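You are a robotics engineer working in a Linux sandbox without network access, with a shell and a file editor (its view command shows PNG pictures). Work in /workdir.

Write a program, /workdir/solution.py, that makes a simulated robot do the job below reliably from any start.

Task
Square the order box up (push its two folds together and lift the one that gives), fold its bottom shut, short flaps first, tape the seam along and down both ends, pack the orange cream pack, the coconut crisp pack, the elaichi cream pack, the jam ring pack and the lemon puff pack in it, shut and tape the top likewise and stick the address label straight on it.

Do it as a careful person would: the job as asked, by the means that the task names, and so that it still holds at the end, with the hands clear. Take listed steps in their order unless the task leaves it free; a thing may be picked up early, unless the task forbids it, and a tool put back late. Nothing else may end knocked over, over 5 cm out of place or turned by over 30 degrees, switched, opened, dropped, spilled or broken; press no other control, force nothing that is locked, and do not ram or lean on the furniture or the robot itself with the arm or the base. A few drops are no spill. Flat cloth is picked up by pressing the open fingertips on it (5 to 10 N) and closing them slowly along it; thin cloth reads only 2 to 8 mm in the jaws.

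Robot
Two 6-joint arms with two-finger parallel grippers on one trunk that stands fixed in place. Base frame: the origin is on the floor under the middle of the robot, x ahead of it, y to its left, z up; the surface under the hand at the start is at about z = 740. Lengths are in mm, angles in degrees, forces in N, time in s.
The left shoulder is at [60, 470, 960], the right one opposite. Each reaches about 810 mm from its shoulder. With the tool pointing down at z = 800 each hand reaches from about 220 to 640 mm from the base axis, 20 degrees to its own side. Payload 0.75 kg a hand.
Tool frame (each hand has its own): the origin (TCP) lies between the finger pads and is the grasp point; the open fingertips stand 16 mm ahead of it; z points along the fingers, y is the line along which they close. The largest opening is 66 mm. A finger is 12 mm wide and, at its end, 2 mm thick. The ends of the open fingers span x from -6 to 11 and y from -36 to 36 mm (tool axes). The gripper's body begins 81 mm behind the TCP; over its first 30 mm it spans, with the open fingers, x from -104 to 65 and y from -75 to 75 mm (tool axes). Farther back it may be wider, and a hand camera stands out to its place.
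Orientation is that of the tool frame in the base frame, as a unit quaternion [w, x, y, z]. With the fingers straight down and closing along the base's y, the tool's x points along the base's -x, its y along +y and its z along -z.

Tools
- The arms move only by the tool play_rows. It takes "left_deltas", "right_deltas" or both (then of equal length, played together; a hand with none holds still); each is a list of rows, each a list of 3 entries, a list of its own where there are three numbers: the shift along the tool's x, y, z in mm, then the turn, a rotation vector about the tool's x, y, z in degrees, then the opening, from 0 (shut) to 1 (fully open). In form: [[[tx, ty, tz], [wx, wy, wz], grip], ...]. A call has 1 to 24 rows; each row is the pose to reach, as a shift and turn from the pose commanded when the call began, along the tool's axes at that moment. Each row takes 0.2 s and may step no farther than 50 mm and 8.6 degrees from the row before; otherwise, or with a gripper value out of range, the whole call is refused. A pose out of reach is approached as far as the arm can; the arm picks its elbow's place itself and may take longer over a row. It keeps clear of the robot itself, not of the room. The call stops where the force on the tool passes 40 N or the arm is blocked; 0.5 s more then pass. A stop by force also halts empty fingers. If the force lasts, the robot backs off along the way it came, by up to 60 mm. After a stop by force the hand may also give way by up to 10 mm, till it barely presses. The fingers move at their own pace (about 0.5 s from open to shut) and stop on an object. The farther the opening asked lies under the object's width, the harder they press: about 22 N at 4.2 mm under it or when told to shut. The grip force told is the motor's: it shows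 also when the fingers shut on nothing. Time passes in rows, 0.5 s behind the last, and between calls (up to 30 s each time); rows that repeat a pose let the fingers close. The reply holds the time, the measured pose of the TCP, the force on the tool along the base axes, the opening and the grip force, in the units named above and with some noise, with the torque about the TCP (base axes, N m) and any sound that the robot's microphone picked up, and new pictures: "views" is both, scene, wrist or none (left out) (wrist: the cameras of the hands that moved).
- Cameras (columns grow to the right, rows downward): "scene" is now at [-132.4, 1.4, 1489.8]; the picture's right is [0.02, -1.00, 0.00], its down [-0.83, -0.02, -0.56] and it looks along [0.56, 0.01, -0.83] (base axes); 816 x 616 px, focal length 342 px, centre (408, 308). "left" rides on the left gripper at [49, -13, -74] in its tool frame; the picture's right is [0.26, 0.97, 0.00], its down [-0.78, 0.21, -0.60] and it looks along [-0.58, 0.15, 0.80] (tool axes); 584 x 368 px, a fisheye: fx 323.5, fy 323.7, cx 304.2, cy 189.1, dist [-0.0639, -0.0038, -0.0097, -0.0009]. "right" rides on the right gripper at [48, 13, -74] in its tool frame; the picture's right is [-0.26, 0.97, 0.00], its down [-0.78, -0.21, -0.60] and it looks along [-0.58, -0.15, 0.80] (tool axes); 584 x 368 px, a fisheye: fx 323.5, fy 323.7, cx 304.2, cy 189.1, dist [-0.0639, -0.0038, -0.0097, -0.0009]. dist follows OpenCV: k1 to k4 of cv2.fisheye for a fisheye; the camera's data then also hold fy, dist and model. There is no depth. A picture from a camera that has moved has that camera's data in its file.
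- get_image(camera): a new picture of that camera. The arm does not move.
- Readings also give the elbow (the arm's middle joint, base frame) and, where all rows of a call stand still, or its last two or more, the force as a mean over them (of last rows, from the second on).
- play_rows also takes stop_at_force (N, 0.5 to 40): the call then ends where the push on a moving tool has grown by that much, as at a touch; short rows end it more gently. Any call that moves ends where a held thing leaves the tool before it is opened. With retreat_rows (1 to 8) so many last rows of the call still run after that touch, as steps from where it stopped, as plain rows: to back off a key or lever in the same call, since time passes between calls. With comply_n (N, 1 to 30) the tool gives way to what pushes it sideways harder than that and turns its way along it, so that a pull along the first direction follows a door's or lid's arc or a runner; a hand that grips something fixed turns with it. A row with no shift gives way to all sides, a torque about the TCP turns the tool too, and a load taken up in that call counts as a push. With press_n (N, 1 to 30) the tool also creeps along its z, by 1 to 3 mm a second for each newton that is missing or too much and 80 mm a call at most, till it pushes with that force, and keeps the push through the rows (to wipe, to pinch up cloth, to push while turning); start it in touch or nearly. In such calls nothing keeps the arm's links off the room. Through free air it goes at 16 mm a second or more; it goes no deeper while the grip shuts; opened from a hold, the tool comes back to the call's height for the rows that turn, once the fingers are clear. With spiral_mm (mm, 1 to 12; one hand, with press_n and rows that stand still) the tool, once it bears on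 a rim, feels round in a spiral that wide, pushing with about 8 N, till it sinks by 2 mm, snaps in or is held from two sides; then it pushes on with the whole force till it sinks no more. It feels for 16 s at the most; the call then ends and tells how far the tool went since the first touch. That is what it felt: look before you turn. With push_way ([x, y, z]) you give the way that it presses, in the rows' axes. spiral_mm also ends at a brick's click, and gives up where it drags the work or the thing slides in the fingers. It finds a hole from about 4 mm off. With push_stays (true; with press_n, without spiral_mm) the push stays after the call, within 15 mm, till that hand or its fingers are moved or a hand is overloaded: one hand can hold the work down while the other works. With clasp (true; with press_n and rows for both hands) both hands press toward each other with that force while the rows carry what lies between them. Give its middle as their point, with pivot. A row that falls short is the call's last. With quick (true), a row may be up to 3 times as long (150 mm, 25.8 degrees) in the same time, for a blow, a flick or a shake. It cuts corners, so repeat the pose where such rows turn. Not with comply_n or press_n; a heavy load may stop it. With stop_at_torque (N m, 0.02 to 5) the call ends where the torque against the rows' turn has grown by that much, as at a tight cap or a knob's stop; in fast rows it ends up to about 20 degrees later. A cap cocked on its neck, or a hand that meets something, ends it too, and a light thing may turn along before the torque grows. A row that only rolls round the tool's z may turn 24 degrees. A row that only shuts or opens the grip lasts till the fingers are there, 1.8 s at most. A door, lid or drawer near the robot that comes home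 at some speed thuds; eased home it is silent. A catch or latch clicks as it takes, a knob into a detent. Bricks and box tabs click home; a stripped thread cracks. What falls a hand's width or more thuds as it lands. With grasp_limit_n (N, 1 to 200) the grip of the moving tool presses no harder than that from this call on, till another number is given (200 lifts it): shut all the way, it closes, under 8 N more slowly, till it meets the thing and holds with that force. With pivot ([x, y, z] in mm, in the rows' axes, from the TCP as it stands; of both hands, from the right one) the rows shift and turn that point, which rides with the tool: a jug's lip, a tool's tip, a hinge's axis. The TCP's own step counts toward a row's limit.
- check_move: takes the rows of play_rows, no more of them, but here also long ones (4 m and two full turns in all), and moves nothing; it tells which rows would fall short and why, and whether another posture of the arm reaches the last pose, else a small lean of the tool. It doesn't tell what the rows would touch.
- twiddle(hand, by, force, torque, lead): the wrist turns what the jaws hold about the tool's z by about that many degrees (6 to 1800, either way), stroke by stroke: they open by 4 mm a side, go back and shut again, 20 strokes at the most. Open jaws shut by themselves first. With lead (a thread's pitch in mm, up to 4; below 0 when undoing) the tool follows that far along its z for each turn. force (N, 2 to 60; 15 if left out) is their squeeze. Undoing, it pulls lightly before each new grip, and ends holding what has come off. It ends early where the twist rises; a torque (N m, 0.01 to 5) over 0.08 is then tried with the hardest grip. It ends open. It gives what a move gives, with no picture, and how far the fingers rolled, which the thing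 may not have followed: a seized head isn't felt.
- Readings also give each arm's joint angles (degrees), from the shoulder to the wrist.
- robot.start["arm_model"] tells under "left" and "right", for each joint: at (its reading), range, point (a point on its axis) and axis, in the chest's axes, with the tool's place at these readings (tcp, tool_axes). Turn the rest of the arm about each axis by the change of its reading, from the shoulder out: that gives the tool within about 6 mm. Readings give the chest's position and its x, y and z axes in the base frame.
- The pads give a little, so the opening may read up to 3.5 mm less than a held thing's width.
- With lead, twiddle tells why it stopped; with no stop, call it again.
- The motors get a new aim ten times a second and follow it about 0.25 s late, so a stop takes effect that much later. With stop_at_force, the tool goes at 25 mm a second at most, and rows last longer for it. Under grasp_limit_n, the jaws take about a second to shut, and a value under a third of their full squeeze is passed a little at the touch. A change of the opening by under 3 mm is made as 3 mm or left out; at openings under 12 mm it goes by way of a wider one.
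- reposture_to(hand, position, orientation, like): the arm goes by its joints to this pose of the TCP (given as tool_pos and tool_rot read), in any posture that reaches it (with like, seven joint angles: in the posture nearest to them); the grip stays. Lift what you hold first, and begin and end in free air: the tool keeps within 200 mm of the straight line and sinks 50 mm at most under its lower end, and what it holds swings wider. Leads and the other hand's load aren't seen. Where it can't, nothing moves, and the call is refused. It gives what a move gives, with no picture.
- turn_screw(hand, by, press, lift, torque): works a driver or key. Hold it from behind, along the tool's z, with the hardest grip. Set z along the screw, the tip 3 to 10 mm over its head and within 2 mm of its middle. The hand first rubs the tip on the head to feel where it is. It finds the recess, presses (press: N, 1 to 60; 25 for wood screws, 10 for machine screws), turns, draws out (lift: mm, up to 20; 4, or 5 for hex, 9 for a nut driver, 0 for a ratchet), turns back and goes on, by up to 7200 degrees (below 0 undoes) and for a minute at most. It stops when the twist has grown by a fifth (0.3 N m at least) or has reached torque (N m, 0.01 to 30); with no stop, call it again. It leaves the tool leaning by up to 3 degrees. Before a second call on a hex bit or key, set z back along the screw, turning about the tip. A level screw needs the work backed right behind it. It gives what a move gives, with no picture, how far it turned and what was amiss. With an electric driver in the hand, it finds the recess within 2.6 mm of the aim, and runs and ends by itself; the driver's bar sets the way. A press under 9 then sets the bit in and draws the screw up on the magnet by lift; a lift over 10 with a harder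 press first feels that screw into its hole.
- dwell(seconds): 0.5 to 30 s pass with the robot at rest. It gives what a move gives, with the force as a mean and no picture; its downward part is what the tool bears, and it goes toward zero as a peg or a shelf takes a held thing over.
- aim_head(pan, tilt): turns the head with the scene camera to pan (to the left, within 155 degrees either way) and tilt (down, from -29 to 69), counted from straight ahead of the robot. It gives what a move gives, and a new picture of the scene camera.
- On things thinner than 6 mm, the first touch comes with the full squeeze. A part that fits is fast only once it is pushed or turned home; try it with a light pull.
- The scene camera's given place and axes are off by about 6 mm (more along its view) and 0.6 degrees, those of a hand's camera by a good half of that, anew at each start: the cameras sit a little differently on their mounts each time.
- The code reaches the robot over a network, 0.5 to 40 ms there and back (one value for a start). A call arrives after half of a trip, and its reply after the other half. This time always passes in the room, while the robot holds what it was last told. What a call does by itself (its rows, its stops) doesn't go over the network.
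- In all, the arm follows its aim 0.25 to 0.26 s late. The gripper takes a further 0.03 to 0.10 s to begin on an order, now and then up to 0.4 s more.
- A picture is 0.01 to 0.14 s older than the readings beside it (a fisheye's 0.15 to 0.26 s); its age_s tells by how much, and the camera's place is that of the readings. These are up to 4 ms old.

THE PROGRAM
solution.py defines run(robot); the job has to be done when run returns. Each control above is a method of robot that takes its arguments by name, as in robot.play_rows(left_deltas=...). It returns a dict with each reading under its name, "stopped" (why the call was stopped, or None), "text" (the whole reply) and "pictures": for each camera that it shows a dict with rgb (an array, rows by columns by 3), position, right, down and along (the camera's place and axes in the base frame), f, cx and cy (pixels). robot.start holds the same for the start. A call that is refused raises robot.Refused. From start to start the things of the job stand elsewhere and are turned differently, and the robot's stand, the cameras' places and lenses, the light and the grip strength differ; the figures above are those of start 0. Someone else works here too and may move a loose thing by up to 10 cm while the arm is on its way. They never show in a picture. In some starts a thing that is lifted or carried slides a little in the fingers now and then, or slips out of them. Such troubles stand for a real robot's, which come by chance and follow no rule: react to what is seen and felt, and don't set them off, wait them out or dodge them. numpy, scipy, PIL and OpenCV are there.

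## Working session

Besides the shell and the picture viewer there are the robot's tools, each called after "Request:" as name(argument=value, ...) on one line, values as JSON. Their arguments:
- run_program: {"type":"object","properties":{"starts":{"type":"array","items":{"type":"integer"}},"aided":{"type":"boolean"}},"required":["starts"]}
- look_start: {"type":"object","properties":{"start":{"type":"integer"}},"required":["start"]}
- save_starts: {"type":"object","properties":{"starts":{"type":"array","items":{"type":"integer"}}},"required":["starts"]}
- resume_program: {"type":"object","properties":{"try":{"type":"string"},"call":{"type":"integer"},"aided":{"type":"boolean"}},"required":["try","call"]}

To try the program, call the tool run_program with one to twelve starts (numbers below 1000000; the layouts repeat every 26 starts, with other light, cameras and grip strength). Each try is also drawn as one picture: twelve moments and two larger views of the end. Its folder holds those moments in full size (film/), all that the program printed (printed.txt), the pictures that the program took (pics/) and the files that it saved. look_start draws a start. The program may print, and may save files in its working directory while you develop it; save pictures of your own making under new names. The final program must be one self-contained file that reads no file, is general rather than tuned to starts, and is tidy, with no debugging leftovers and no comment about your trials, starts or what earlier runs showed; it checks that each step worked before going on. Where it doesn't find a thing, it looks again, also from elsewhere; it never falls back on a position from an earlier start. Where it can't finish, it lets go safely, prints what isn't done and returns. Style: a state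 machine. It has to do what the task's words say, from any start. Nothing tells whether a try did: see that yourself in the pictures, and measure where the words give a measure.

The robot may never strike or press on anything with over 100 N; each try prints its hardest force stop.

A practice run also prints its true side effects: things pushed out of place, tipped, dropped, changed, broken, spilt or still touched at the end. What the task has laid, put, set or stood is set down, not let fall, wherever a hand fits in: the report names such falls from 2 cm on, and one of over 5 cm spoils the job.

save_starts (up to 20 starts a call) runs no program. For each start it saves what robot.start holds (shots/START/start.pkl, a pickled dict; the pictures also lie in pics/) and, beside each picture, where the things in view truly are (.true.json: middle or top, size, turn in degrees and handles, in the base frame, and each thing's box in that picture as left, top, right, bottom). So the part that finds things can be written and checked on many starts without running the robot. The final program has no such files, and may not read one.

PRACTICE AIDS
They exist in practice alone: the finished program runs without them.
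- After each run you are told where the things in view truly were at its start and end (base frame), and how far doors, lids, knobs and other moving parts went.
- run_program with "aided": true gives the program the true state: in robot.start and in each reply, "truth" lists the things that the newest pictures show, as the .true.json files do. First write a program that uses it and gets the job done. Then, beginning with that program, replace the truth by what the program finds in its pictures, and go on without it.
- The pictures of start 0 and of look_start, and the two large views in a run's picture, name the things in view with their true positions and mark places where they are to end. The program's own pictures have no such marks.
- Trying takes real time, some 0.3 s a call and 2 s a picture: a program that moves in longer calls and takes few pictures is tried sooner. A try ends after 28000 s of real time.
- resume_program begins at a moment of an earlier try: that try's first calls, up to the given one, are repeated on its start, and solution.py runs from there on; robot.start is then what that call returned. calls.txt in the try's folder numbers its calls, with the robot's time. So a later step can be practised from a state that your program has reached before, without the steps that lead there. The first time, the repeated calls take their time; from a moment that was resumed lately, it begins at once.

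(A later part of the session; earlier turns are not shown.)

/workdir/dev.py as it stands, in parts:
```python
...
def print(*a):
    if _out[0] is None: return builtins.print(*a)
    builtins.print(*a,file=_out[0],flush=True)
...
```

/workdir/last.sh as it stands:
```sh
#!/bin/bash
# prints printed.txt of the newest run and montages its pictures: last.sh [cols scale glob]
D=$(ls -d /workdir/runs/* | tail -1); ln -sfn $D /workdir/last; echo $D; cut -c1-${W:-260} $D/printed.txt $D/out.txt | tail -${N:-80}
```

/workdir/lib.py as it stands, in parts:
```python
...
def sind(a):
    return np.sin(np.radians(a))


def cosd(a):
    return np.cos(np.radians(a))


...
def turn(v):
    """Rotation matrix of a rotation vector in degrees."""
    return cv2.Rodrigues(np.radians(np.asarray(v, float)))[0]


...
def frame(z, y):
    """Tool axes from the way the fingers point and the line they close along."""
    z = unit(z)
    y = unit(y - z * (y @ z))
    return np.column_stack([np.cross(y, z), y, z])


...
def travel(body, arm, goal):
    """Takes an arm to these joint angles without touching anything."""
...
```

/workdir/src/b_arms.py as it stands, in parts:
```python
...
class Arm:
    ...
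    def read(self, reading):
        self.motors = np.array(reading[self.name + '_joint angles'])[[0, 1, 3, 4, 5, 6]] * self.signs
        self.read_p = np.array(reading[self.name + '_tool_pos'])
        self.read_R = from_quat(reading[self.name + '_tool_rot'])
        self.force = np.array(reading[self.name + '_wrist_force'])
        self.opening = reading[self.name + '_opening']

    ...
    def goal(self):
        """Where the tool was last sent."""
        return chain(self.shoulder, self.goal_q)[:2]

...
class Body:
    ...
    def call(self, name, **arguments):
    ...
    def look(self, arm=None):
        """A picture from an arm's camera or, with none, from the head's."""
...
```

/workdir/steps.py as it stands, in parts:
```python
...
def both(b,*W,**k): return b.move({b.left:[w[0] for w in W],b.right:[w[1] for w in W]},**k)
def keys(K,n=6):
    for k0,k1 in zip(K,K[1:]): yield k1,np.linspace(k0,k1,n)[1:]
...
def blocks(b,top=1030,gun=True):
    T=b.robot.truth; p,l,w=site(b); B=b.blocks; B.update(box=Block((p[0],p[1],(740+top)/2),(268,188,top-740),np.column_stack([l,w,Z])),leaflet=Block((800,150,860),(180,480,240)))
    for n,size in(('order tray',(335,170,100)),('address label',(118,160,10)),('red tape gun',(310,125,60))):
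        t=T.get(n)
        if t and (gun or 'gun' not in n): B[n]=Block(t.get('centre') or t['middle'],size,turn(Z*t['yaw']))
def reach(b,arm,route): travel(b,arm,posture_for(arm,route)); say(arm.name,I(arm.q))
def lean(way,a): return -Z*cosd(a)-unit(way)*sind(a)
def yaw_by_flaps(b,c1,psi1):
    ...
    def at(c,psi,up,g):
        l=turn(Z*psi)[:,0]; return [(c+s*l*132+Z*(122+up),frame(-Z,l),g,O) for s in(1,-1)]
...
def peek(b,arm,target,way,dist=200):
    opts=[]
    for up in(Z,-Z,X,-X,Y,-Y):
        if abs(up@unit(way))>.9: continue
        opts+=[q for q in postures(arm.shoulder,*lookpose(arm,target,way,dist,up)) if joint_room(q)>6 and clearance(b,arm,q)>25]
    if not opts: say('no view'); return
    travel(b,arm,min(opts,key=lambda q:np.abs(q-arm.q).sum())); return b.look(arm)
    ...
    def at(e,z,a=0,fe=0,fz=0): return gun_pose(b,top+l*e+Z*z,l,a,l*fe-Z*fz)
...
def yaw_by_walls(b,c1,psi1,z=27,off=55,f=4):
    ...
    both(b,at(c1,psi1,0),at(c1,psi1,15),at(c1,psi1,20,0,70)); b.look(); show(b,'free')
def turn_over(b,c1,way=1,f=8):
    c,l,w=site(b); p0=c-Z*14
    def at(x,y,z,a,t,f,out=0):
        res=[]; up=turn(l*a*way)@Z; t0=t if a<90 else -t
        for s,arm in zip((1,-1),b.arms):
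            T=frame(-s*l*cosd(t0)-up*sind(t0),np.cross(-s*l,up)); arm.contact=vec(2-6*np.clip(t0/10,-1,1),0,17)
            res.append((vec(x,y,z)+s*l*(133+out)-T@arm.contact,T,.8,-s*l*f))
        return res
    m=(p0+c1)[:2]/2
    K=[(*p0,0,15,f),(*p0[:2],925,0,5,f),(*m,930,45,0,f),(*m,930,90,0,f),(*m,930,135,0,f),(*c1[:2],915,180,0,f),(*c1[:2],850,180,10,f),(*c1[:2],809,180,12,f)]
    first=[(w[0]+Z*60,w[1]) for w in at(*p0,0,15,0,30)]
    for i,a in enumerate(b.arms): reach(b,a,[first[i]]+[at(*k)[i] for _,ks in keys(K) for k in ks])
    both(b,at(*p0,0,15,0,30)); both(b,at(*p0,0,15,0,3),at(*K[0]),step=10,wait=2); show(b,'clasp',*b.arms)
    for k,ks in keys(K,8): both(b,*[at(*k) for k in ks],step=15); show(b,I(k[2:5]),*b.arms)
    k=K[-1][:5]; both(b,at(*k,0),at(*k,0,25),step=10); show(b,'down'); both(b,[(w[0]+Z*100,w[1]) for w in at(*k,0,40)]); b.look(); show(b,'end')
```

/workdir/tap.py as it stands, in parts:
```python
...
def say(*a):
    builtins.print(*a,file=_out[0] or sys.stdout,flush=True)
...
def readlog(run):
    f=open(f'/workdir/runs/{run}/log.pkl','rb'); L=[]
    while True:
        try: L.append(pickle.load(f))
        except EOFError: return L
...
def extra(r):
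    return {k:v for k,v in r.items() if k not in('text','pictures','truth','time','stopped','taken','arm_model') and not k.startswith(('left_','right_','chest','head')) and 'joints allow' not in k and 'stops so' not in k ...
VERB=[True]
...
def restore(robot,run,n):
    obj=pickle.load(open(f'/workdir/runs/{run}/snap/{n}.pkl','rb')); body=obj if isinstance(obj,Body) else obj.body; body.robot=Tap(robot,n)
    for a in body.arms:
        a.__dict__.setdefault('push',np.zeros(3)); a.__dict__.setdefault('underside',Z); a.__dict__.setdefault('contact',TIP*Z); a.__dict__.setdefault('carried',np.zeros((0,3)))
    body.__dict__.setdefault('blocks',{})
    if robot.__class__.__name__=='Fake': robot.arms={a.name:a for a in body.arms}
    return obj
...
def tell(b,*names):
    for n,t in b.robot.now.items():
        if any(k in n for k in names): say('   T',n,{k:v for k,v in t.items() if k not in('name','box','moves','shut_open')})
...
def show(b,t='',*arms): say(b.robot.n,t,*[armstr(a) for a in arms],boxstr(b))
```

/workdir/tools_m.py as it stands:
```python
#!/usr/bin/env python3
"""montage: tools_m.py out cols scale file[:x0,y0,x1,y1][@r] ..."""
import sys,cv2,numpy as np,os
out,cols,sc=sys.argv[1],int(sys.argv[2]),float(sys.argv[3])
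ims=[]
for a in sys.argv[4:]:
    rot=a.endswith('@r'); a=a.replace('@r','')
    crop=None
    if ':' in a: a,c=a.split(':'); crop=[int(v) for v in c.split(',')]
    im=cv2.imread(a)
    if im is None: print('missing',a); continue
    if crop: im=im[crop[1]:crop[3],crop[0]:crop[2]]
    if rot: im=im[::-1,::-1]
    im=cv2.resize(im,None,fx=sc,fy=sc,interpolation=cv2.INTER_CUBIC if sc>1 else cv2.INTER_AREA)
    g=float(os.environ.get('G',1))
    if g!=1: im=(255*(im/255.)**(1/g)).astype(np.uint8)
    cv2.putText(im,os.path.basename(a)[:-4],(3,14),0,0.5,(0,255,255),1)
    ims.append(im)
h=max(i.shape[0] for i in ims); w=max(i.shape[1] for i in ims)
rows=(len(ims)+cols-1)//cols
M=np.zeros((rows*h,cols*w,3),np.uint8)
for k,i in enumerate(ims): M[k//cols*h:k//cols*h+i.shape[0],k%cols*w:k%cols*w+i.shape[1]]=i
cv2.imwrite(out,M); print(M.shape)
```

```bash
cd /workdir; P=last/p; ./tools_m.py tmp/m.png 2 1.2 $P/247_right.png $P/256_scene.png:200,130,784,498
```

```text
(442, 1402, 3)
```

View /workdir/tmp/m.png

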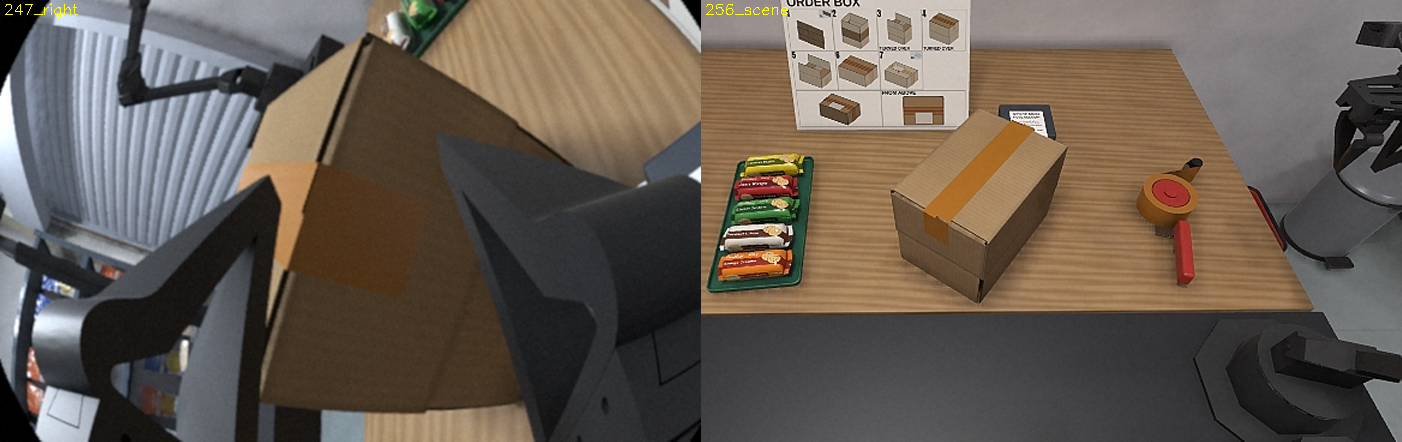

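```bash
cd /workdir
cat >> steps.py <<'E'
_site=site
def site(b):
    T=b.robot.now
    if 'inside' in T and 'order box' in T and sum('wall' in n or 'flap' in n for n in T)<3:
        t=T['order box']; l=turn(Z*t['yaw'])[:,0]; l=l if l@vec(-1,1,0)>0 else -l; w=np.cross(Z,l); c=np.array(t['centre'],float); i=np.array(T['inside'].get('top') or T['inside']['centre'])
        return c+w*92*np.sign((i-c)@w),l,w
    return _site(b)
E
cat > solution.py <<'E'
import sys; sys.path.insert(0,'/workdir')
from steps import *
import steps
@guard
def run(robot):
    b=restore(robot,'054_start1',256); L,R=b.arms; VERB[0]=False
    p,l,w=site(b); say(p,l,list(b.robot.now))
    c1=vec(400,-40,884)
    yaw_by_walls(b,c1,92)
    if robot.__class__.__name__=='Fake': steps.site=lambda b:(c1,*turn(Z*92).T[:2])
    say(*steps.site(b)); blocks(b,945,False)
    turn_over(b,vec(400,-20,0),-1)
    blocks(b,945,False)
    for a in b.arms: travel(b,a,REST[a.name])
    b.look(); say(*steps.site(b))
E
python dry.py 054_start1 256 | tail -3 | cut -c1-300; head -1 tmp/dry/out.txt
```

```text
dry ok, 97 s,  {'hands': (165, [64, 9, 145, 3], ['(327 60 936)', '(475 -184 944)']), 'table': (37, [64, 12, 161, 3], ''), 'stand': (102, [64, 9, 145, 3], ''), 'pitch': (40, [64, 9, 145, 3], ''), 'room': (15, [64, 12, 161, 3], '')}
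[401.4 -67.5 884. ] [-0.8  0.6 -0. ] ['order box', 'orange cream pack', 'inside', 'coconut crisp pack', 'elaichi cream pack', 'jam ring pack', 'lemon puff pack', 'address label', 'red tape gun', 'order tray']
```

Request:
resume_program(try="054_start1", call=256, aided=true)

```text
start 1: the program ran to its end; ended at 520 s after 40 calls; force stops 0; side effects: none; picture: runs/055_start1/film.png
truly, at the start (base frame, mm): order box middle [421.0, 104.0, 742.0], turned -84.0 degrees; orange cream pack middle [313.0, 355.0, 766.0], turned -84.0 degrees; order box inside top [374.0, 99.0, 833.0], turned -84.0 degrees; coconut crisp pack middle [376.0, 367.0, 766.0], turned -87.0 degrees; elaichi cream pack middle [440.0, 367.0, 766.0], turned -83.0 degrees; jam ring pack middle [503.0, 379.0, 766.0], turned -86.0 degrees; lemon puff pack middle [568.0, 379.0, 766.0], turned -84.0 degrees; address label middle [637.0, -190.0, 815.0], turned -90.0 degrees; order box back bottom flap middle [340.0, -85.0, 752.0], turned to 0.0 degrees (shut 90.0, open 0.0); order box back wall middle [438.0, -75.0, 752.0], turned to 178.0 degrees (shut 90.0, open 0.0); order box front bottom flap middle [322.0, 94.0, 742.0], turned to 0.0 degrees (shut 90.0, open 0.0); order box left bottom flap middle [322.0, 135.0, 749.0], turned to 0.0 degrees (shut 90.0, open 0.0); order box left wall middle [417.0, 144.0, 749.0], turned to 2.0 degrees (shut 90.0, open 0.0); order tray middle [440.0, 370.0, 746.0], turned -85.0 degrees; order box back top flap middle [537.0, -65.0, 752.0], turned to 0.0 degrees (shut 90.0, open 0.0); order box front top flap middle [519.0, 114.0, 742.0], turned to 0.0 degrees (shut 90.0, open 0.0)
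truly, at the end (base frame, mm): order box middle [445.0, -25.0, 925.0], turned -92.0 degrees; orange cream pack middle [313.0, 355.0, 766.0], turned -84.0 degrees; coconut crisp pack middle [376.0, 367.0, 766.0], turned -87.0 degrees; elaichi cream pack middle [440.0, 367.0, 766.0], turned -83.0 degrees; jam ring pack middle [503.0, 379.0, 766.0], turned -86.0 degrees; lemon puff pack middle [568.0, 379.0, 766.0], turned -84.0 degrees; address label middle [637.0, -190.0, 815.0], turned -90.0 degrees; red tape gun middle [425.0, -465.0, 769.0], turned -15.0 degrees; order tray middle [440.0, 370.0, 746.0], turned -85.0 degrees
truly, parts that move: order box back bottom flap turns from 90 (shut) to 0 (open) degrees: 0 at the start, 0 to 90.3 on the way, 90.1 at the end; order box back wall turns from 90 (shut) to 0 (open) degrees: 178 at the start, 88.3 to 178 on the way, 88.3 at the end; order box front bottom flap turns from 90 (shut) to 0 (open) degrees: 0 at the start, 0 to 90.3 on the way, 90 at the end; order box left bottom flap turns from 90 (shut) to 0 (open) degrees: 0 at the start, 0 to 90 on the way, 89.8 at the end; order box left wall turns from 90 (shut) to 0 (open) degrees: 2 at the start, 2 to 91.7 on the way, 91.7 at the end; order box back top flap turns from 90 (shut) to 0 (open) degrees: 0 at the start, 0 to 0.3 on the way, 0.3 at the end; order box front top flap turns from 90 (shut) to 0 (open) degrees: 0 at the start, 0 to 2.2 on the way, 0.6 at the end; order box left top flap turns from 90 (shut) to 0 (open) degrees: -0 at the start, -0 to 1.5 on the way, 1.5 at the end
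```

```bash
cd /workdir; ./last.sh; ls last/p | grep png | tr '\n' ' '
```

```text
/workdir/runs/055_start1
[401.4 -67.5 884. ] [-0.8  0.6 -0. ] ['order box', 'orange cream pack', 'inside', 'coconut crisp pack', 'elaichi cream pack', 'jam ring pack', 'lemon puff pack', 'address label', 'red tape gun', 'order tray']
left (-63 8 98 12 53 -31)
right (23 43 42 22 107 -116)
263 half L(376 96 928) lag(1 -2 3) push(2 -2 -1) F(-2 4 0) o52 R(423 -201 926) lag(-4 7 1) push(-2 1 -1) F(5 1 0) o53 box(388 -58 883) l116/-0 w/-0 h/-90 e4 bbf=90 fbf=90 lbf=90 lw=92 rbf=90 rw=92
264 turned L(445 100 927) lag(-5 -6 2) push(1 -2 0) F(-3 4 0) o52 R(348 -184 927) lag(-2 3 2) push(0 3 -1) F(3 0 0) o53 box(371 -41 883) l88/-0 w/-0 h/-90 e3 bbf=90 fbf=90 lbf=90 lw=92 rbf=90 rw=92
267 free box(371 -41 883) l88/-0 w/-0 h/-90 e3 bbf=90 fbf=90 lbf=90 lw=92 rbf=90 rw=92
[370.5 -41.3 883.1] [ 0.  1. -0.] [-1.  0.  0.]
left (-24 20 120 -97 65 -41)
right (11 15 131 92 71 36)
279 clasp L(379 109 877) lag(4 2 0) push(-2 -7 1) F(-2 12 1) o53 R(365 -191 877) lag(-1 -2 0) push(2 11 -1) F(-3 -12 2) o53 box(374 -41 883) l87/0 w/-0 h/-90 e3 bbf=90 fbf=90 lbf=90 lw=92 rbf=90 rw=92
280 (925 0 5) L(377 109 928) lag(2 0 1) push(-2 -7 0) F(4 6 -2) o53 R(363 -189 927) lag(-3 2 -1) push(1 7 0) F(1 -7 -3) o53 box(372 -40 937) l87/0 w/-0 h/-90 e3 bbf=90 fbf=90 lbf=90 lw=92 rbf=90 rw=92
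281 (930 45 0) L(391 118 929) lag(-1 -1 1) push(0 -7 0) F(-1 8 0) o53 R(378 -179 928) lag(-4 2 -1) push(2 8 0) F(-3 -9 0) o53 box(378 -30 938) l87/1 w/45 h/-45 e3 bbf=90 fbf=90 lbf=90 lw=92 rbf=90 rw=92
282 (930 90 0) L(390 119 929) lag(-2 -1 -1) push(1 -9 -1) F(1 8 -2) o53 R(379 -178 927) lag(-3 2 -3) push(1 7 2) F(0 -8 -4) o53 box(373 -29 931) l88/1 w/89 h/-0 e3 bbf=90 fbf=90 lbf=90 lw=92 rbf=90 rw=92
283 (930 135 0) L(392 118 933) lag(0 -1 1) push(0 -7 0) F(2 6 -3) o53 R(381 -179 932) lag(-1 2 1) push(0 7 0) F(3 -7 -3) o53 box(376 -30 927) l88/1 w/44 h/45 e3 bbf=90 fbf=90 lbf=90 lw=92 rbf=90 rw=92
284 (915 180 0) L(402 127 916) lag(-3 -3 -1) push(1 -7 1) F(-2 8 0) o52 R(395 -170 917) lag(0 0 0) push(0 7 0) F(-2 -9 2) o53 box(394 -22 906) l90/1 w/-0 h/89 e3 bbf=90 fbf=90 lbf=90 lw=92 rbf=90 rw=92
285 (850 180 10) L(406 128 863) lag(1 0 2) push(0 -8 -1) F(-1 9 4) o52 R(395 -169 861) lag(0 -1 0) push(1 9 -1) F(-4 -11 4) o53 box(440 -21 833) l89/0 w/-90 h/0 e3 bbf=90 fbf=90 lbf=90 lw=92 rbf=90 rw=92
286 (809 180 12) L(410 128 827) lag(5 0 7) push(-2 -7 -4) F(-2 8 6) o52 R(400 -169 825) lag(4 -1 5) push(-1 8 -4) F(-2 -9 6) o53 box(444 -22 833) l88/0 w/-90 h/0 e3 bbf=90 fbf=90 lbf=90 lw=92 rbf=90 rw=92
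287 down box(444 -23 833) l88/0 w/-90 h/0 e3 bbf=90 fbf=90 lbf=90 lw=92 rbf=90 rw=92
290 end box(444 -23 833) l88/0 w/-90 h/0 e3 bbf=90 fbf=90 lbf=90 lw=92 rbf=90 rw=92
[445.  67. 925.] [-1. -0. -0.] [ 0. -1.  0.]
256_scene.png 267_scene.png 290_scene.png 296_scene.png 
```

```bash
cd /workdir; python - <<'E'
from tap import *
for e in readlog('055_start1'):
    if extra(e['r']): print(e['n'],extra(e['r']))
    if e['n'] in(283,284,285,286): print(e['n'],e['r']['time'],e['r']['left_joint angles'],e['r']['right_joint angles'])
E
ls last/film; ./tools_m.py tmp/m.png 3 0.75 last/film/0[6-9]*.png last/film/1*.png
```

```text
283 500.7 [25.0, 31.9, 0.0, 115.1, 106.1, 78.6, -103.9] [16.9, 27.6, 0.0, 125.3, 103.6, 81.5, -110.1]
284 504.3 [23.0, 35.3, 0.0, 113.2, 104.4, 80.2, -149.3] [17.8, 31.4, 0.0, 121.8, 105.0, 80.8, -155.3]
285 506.2 [23.2, 38.7, 0.0, 112.0, 100.8, 71.9, -151.2] [18.4, 35.7, 0.0, 120.5, 101.8, 72.8, -157.7]
286 508.2 [23.3, 44.1, 0.0, 110.1, 102.4, 71.2, -155.4] [18.4, 41.7, 0.0, 118.5, 103.4, 72.2, -162.5]
00_338s.png
01_357s.png
02_376s.png
03_398s.png
04_419s.png
05_442s.png
06_457s.png
07_473s.png
08_501s.png
09_512s.png
10_520s.png
11_520s.png
(600, 1440, 3)
```

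View /workdir/tmp/m.png

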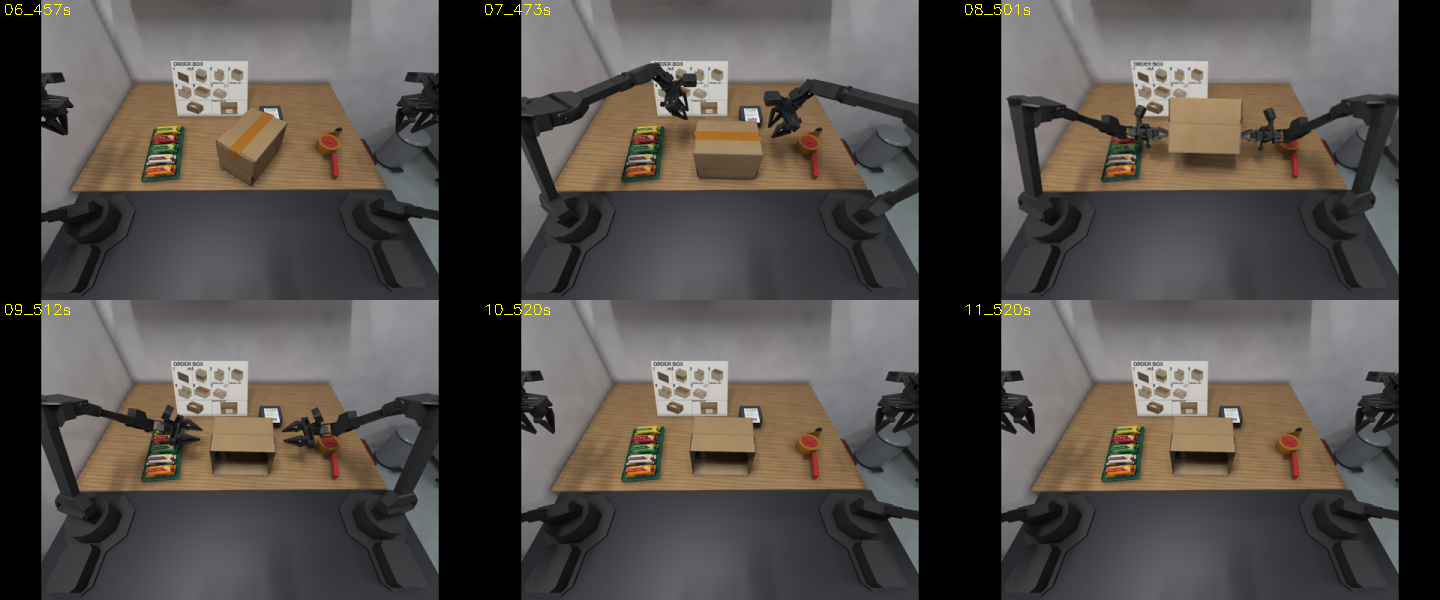

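```bash
cd /workdir; python - <<'E'
s=open('steps.py').read()
s=s.replace("res.append((vec(x,y,z)+s*l*(133+out)-T@arm.contact,T,.8,-s*l*f))","res.append((vec(x,y,z)+s*l*(133+out)-T@arm.contact,T,1 if s<0 else 0,-s*l*f))")
s=s.replace("def turn_over(b,c1,way=1,f=8)","def turn_over(b,c1,way=1,f=10)").replace("both(b,at(*p0,0,15,0,30)); both(b,at(*p0,0,15,0,3)","both(b,at(*p0,0,15,0,30),wait=2); both(b,at(*p0,0,15,0,3)")
s+='''
def short_pose(b,p,l,w):
    def flap(a,out=0,r=55,f=0,t=15):
        res=[]
        for s,arm in zip((1,-1),b.arms):
            n=s*l*cosd(a)+Z*sind(a); T=frame(lean(s*l,t+15*np.clip(1-a/60,0,1)),w*s); arm.contact=vec(8 if a<80 else 2,0,17)
            res.append((p+s*l*130+Z*49+r*(Z*cosd(a)-s*l*sind(a))+n*(4+out)-T@arm.contact,T,.5,-n*f))
        return res
    return flap
'''
open('steps.py','w').write(s)
E
cat > solution.py <<'E'
import sys; sys.path.insert(0,'/workdir')
from steps import *
import steps
@guard
def run(robot):
    b=restore(robot,'055_start1',267); L,R=b.arms; VERB[0]=False
    blocks(b,945,False)
    turn_over(b,vec(400,0,0),-1)
    if robot.__class__.__name__=='Fake': steps.site=lambda b:(vec(400,0,797),*turn(Z*92).T[:2])
    p,l,w=steps.site(b); say('---',b.robot.n,p,l); blocks(b,945,False)
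    flap=short_pose(b,p,l,w)
    K=[(0,25,100,0),(0,15,66,0),(0,0,66,0),(45,0,62,4),(90,0,58,5),(120,0,58,5)]
    for i,a in enumerate(b.arms): reach(b,a,[flap(*k)[i] for k in K])
    for k,ks in keys(K): both(b,*[flap(*k) for k in ks],step=10)
    for hold in(1,10,30,120):
        for _ in range(-(-hold//30)): b.call('dwell',seconds=min(30,hold))
        show(b,f'held {hold}')
        both(b,flap(105,0,58,2),flap(90),flap(70),flap(45,5,62),step=20); show(b,'free'); b.call('dwell',seconds=10); show(b,'+10')
        both(b,flap(70,0,60,4),flap(90,0,58,5),flap(105,0,58,5),flap(120,0,58,5),step=15)
E
python dry.py 055_start1 267 | tail -3 | cut -c1-300
```

```text
dry ok, 317 s,  {'hands': (68, [64, 14, 3], ['(398 75 877)', '(404 -75 877)']), 'table': (37, [64, 8, 161, 3], ''), 'stand': (110, [64, 8, 160, 3], ''), 'pitch': (49, [64, 14, 3], ''), 'room': (13, [64, 8, 161, 3], '')}
```

Request:
resume_program(try="055_start1", call=267, aided=true)

```text
start 1: the program ran to its end; ended at 763 s after 58 calls; force stops 0; side effects: order box left top is still touched; order box right top is still touched; picture: runs/056_start1/film.png
truly, at the start (base frame, mm): order box middle [421.0, 104.0, 742.0], turned -84.0 degrees; orange cream pack middle [313.0, 355.0, 766.0], turned -84.0 degrees; order box inside top [374.0, 99.0, 833.0], turned -84.0 degrees; coconut crisp pack middle [376.0, 367.0, 766.0], turned -87.0 degrees; elaichi cream pack middle [440.0, 367.0, 766.0], turned -83.0 degrees; jam ring pack middle [503.0, 379.0, 766.0], turned -86.0 degrees; lemon puff pack middle [568.0, 379.0, 766.0], turned -84.0 degrees; address label middle [637.0, -190.0, 815.0], turned -90.0 degrees; order box back bottom flap middle [340.0, -85.0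, 752.0], turned to 0.0 degrees (shut 90.0, open 0.0); order box back wall middle [438.0, -75.0, 752.0], turned to 178.0 degrees (shut 90.0, open 0.0); order box front bottom flap middle [322.0, 94.0, 742.0], turned to 0.0 degrees (shut 90.0, open 0.0); order box left bottom flap middle [322.0, 135.0, 749.0], turned to 0.0 degrees (shut 90.0, open 0.0); order box left wall middle [417.0, 144.0, 749.0], turned to 2.0 degrees (shut 90.0, open 0.0); order tray middle [440.0, 370.0, 746.0], turned -85.0 degrees; order box back top flap middle [537.0, -65.0, 752.0], turned to 0.0 degrees (shut 90.0, open 0.0); order box front top flap middle [519.0, 114.0, 742.0], turned to 0.0 degrees (shut 90.0, open 0.0)
truly, at the end (base frame, mm): order box middle [492.0, -3.0, 795.0], turned -90.0 degrees; orange cream pack middle [313.0, 355.0, 766.0], turned -84.0 degrees; order box inside top [400.0, -2.0, 748.0], turned -90.0 degrees; coconut crisp pack middle [376.0, 367.0, 766.0], turned -87.0 degrees; elaichi cream pack middle [440.0, 367.0, 766.0], turned -83.0 degrees; jam ring pack middle [503.0, 379.0, 766.0], turned -86.0 degrees; lemon puff pack middle [568.0, 379.0, 766.0], turned -84.0 degrees; address label middle [637.0, -190.0, 815.0], turned -90.0 degrees; order box left top flap middle [400.0, 95.0, 818.0], turned to 125.0 degrees (shut 90.0, open 0.0); order box right top flap middle [401.0, -95.0, 817.0], turned to 126.9 degrees (shut 90.0, open 0.0); order box right wall middle [400.0, -131.0, 795.0], turned to 91.6 degrees (shut 90.0, open 0.0); order box left wall middle [401.0, 132.0, 795.0], turned to 91.6 degrees (shut 90.0, open 0.0); order box right bottom flap middle [401.0, -86.0, 745.0], turned to 89.7 degrees (shut 90.0, open 0.0); order box left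 bottom flap middle [400.0, 87.0, 745.0], turned to 89.7 degrees (shut 90.0, open 0.0); order box back wall middle [309.0, 4.0, 795.0], turned to 88.4 degrees (shut 90.0, open 0.0); order box back bottom flap middle [354.0, 3.0, 742.0], turned to 90.0 degrees (shut 90.0, open 0.0)
truly, parts that move: order box back bottom flap turns from 90 (shut) to 0 (open) degrees: 0 at the start, 0 to 90.2 on the way, 90 at the end; order box back wall turns from 90 (shut) to 0 (open) degrees: 178 at the start, 88.3 to 178 on the way, 88.4 at the end; order box front bottom flap turns from 90 (shut) to 0 (open) degrees: 0 at the start, 0 to 90.1 on the way, 90 at the end; order box left bottom flap turns from 90 (shut) to 0 (open) degrees: 0 at the start, 0 to 90 on the way, 89.7 at the end; order box left wall turns from 90 (shut) to 0 (open) degrees: 2 at the start, 2 to 91.7 on the way, 91.6 at the end; order box back top flap turns from 90 (shut) to 0 (open) degrees: 0 at the start, -0.4 to 0.3 on the way, 0.2 at the end; order box front top flap turns from 90 (shut) to 0 (open) degrees: 0 at the start, 0 to 1.4 on the way, 0.4 at the end; order box left top flap turns from 90 (shut) to 0 (open) degrees: -0 at the start, -0 to 130.4 on the way, 125 at the end
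```

```bash
cd /workdir; ./last.sh | sed 's/ lag([^)]*)//g; s/ F([^)]*)//g'
```

```text
/workdir/runs/056_start1
left (-24 20 121 -98 64 -40)
right (11 14 131 91 71 36)
279 clasp L(378 110 877) push(-2 -9 1) o0 R(365 -191 877) push(2 12 -1) o66 box(374 -41 883) l87/-0 w/-0 h/-90 e3 bbf=90 fbf=90 lbf=90 lw=92 rbf=90 rw=92
280 (925 0 5) L(375 109 928) push(-1 -9 0) o0 R(363 -189 927) push(1 8 0) o66 box(371 -40 937) l87/0 w/-0 h/-90 e3 bbf=90 fbf=90 lbf=90 lw=92 rbf=90 rw=92
281 (930 45 0) L(388 127 929) push(1 -10 -1) o0 R(379 -169 927) push(2 10 1) o66 box(377 -21 938) l88/1 w/45 h/-45 e3 bbf=90 fbf=90 lbf=90 lw=92 rbf=90 rw=92
282 (930 90 0) L(389 128 930) push(1 -10 -1) o0 R(379 -169 927) push(1 9 1) o66 box(373 -20 933) l88/1 w/88 h/-0 e3 bbf=90 fbf=90 lbf=90 lw=92 rbf=90 rw=92
283 (930 135 0) L(389 128 933) push(1 -11 -2) o0 R(382 -169 931) push(-1 7 1) o66 box(375 -20 927) l89/2 w/45 h/45 e3 bbf=90 fbf=90 lbf=90 lw=92 rbf=90 rw=92
284 (915 180 0) L(400 147 916) push(1 -9 0) o0 R(396 -150 917) push(1 10 1) o66 box(393 -2 906) l90/1 w/0 h/89 e3 bbf=90 fbf=90 lbf=90 lw=92 rbf=90 rw=92
285 (850 180 10) L(402 147 859) push(1 -11 1) o0 R(396 -150 861) push(1 12 -1) o66 box(395 -1 847) l90/1 w/-0 h/89 e3 bbf=90 fbf=90 lbf=90 lw=92 rbf=90 rw=92
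286 (809 180 12) L(404 149 820) push(-1 -10 1) o0 R(397 -149 820) push(-1 10 1) o66 box(396 0 806) l90/1 w/-0 h/89 e3 bbf=90 fbf=90 lbf=90 lw=92 rbf=90 rw=92
287 down box(399 0 796) l89/-0 w/-0 h/90 e3 bbf=90 fbf=90 lbf=90 lw=92 rbf=90 rw=92
290 end box(399 0 795) l89/0 w/-0 h/90 e2 lbf=90 lw=92 rbf=90 rw=92
--- 290 [398.8  -0.  795.4] [0. 1. 0.]
left (-30 11 101 -32 56 -103)
right (30 10 103 32 55 105)
307 held 1 box(399 0 795) l90/-0 w/-0 h/90 e3 bbf=90 fbf=90 lbf=90 ltf=124 lw=92 rbf=90 rtf=126 rw=92
308 free box(399 0 795) l89/-0 w/-0 h/90 e2 lbf=90 ltf=68 lw=92 rbf=90 rtf=69 rw=92
309 +10 box(399 0 795) l89/-0 w/-0 h/90 e2 lbf=90 ltf=68 lw=92 rbf=90 rtf=69 rw=92
311 held 10 box(399 0 795) l90/0 w/-0 h/90 e4 bbf=90 fbf=90 lbf=90 ltf=126 lw=92 rbf=90 rtf=128 rw=92
312 free box(399 0 795) l89/-0 w/-0 h/90 e2 lbf=90 ltf=76 lw=92 rbf=90 rtf=77 rw=92
313 +10 box(399 0 795) l89/-0 w/-0 h/90 e2 lbf=90 ltf=76 lw=92 rbf=90 rtf=77 rw=92
315 held 30 box(399 0 796) l90/-0 w/-0 h/90 e4 bbf=90 fbf=90 lbf=90 ltf=129 lw=92 rbf=90 rtf=130 rw=92
316 free box(400 0 795) l90/0 w/0 h/90 e2 lbf=90 ltf=78 lw=92 rbf=90 rtf=79 rw=92
317 +10 box(400 0 795) l90/0 w/0 h/90 e2 lbf=90 ltf=78 lw=92 rbf=90 rtf=79 rw=92
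322 held 120 box(400 0 795) l90/0 w/-0 h/90 e3 bbf=90 fbf=90 lbf=90 ltf=130 lw=92 rbf=90 rtf=133 rw=92
323 free box(400 0 795) l89/0 w/-0 h/90 e3 lbf=90 ltf=79 lw=92 rbf=90 rtf=81 rw=92
324 +10 box(400 0 795) l89/0 w/-0 h/90 e3 lbf=90 ltf=79 lw=92 rbf=90 rtf=81 rw=92
```

```bash
cd /workdir
cat > solution.py <<'E'
import sys; sys.path.insert(0,'/workdir')
from steps import *
import steps
@guard
def run(robot):
    b=restore(robot,'056_start1',290); L,R=b.arms; VERB[0]=False
    c1=vec(380,45,795.5)
    yaw_by_flaps(b,c1,90); both(b,[(a.goal[0]+Z*60,a.goal[1]) for a in b.arms])
    blocks(b,945,False); travel(b,R,REST['right']); b.look(); tell(b,'pack','top flap','tray')
    peek(b,L,vec(313,355,770),vec(.5,-.8,-.45),150); peek(b,L,vec(420,365,770),vec(0,0,-1),200); peek(b,L,vec(313,355,770),vec(.8,-.1,-.5),170)
    travel(b,L,REST['left']); b.look()
E
python dry.py 056_start1 290 | tail -3 | cut -c1-300; grep -c "no view" tmp/dry/out.txt
```

```text
dry ok, 65 s,  {'hands': (109, [64, 8, 21, 14], ['(403 130 976)', '(399 -130 975)']), 'table': (127, [64, 10, 104], ''), 'stand': (145, [64, 8, 21, 14], ''), 'pitch': (69, [64, 8, 24, 3], ''), 'room': (25, [64, 10, 104], '')}
2
```

```bash
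cd /workdir && ls && cat solution.py && wc -l steps.py tap.py src/*.py
```

```text
__pycache__
build.sh
cams.py
dev.py
dry.py
last
last.sh
lib.py
pics
recal.py
runs
sfm.py
shots
solution.py
src
start0
steps.py
tap.py
tmp
tools_m.py
import sys; sys.path.insert(0,'/workdir')
from steps import *
import steps
@guard
def run(robot):
    b=restore(robot,'056_start1',290); L,R=b.arms; VERB[0]=False
    c1=vec(380,45,795.5)
    yaw_by_flaps(b,c1,90); both(b,[(a.goal[0]+Z*60,a.goal[1]) for a in b.arms])
    blocks(b,945,False); travel(b,R,REST['right']); b.look(); tell(b,'pack','top flap','tray')
    peek(b,L,vec(313,355,770),vec(.5,-.8,-.45),150); peek(b,L,vec(420,365,770),vec(0,0,-1),200); peek(b,L,vec(313,355,770),vec(.8,-.1,-.5),170)
    travel(b,L,REST['left']); b.look()
  177 steps.py
  115 tap.py
  157 src/a_geom.py
  204 src/b_arms.py
  138 src/c_calib.py
  117 src/d_paths.py
  908 total
```

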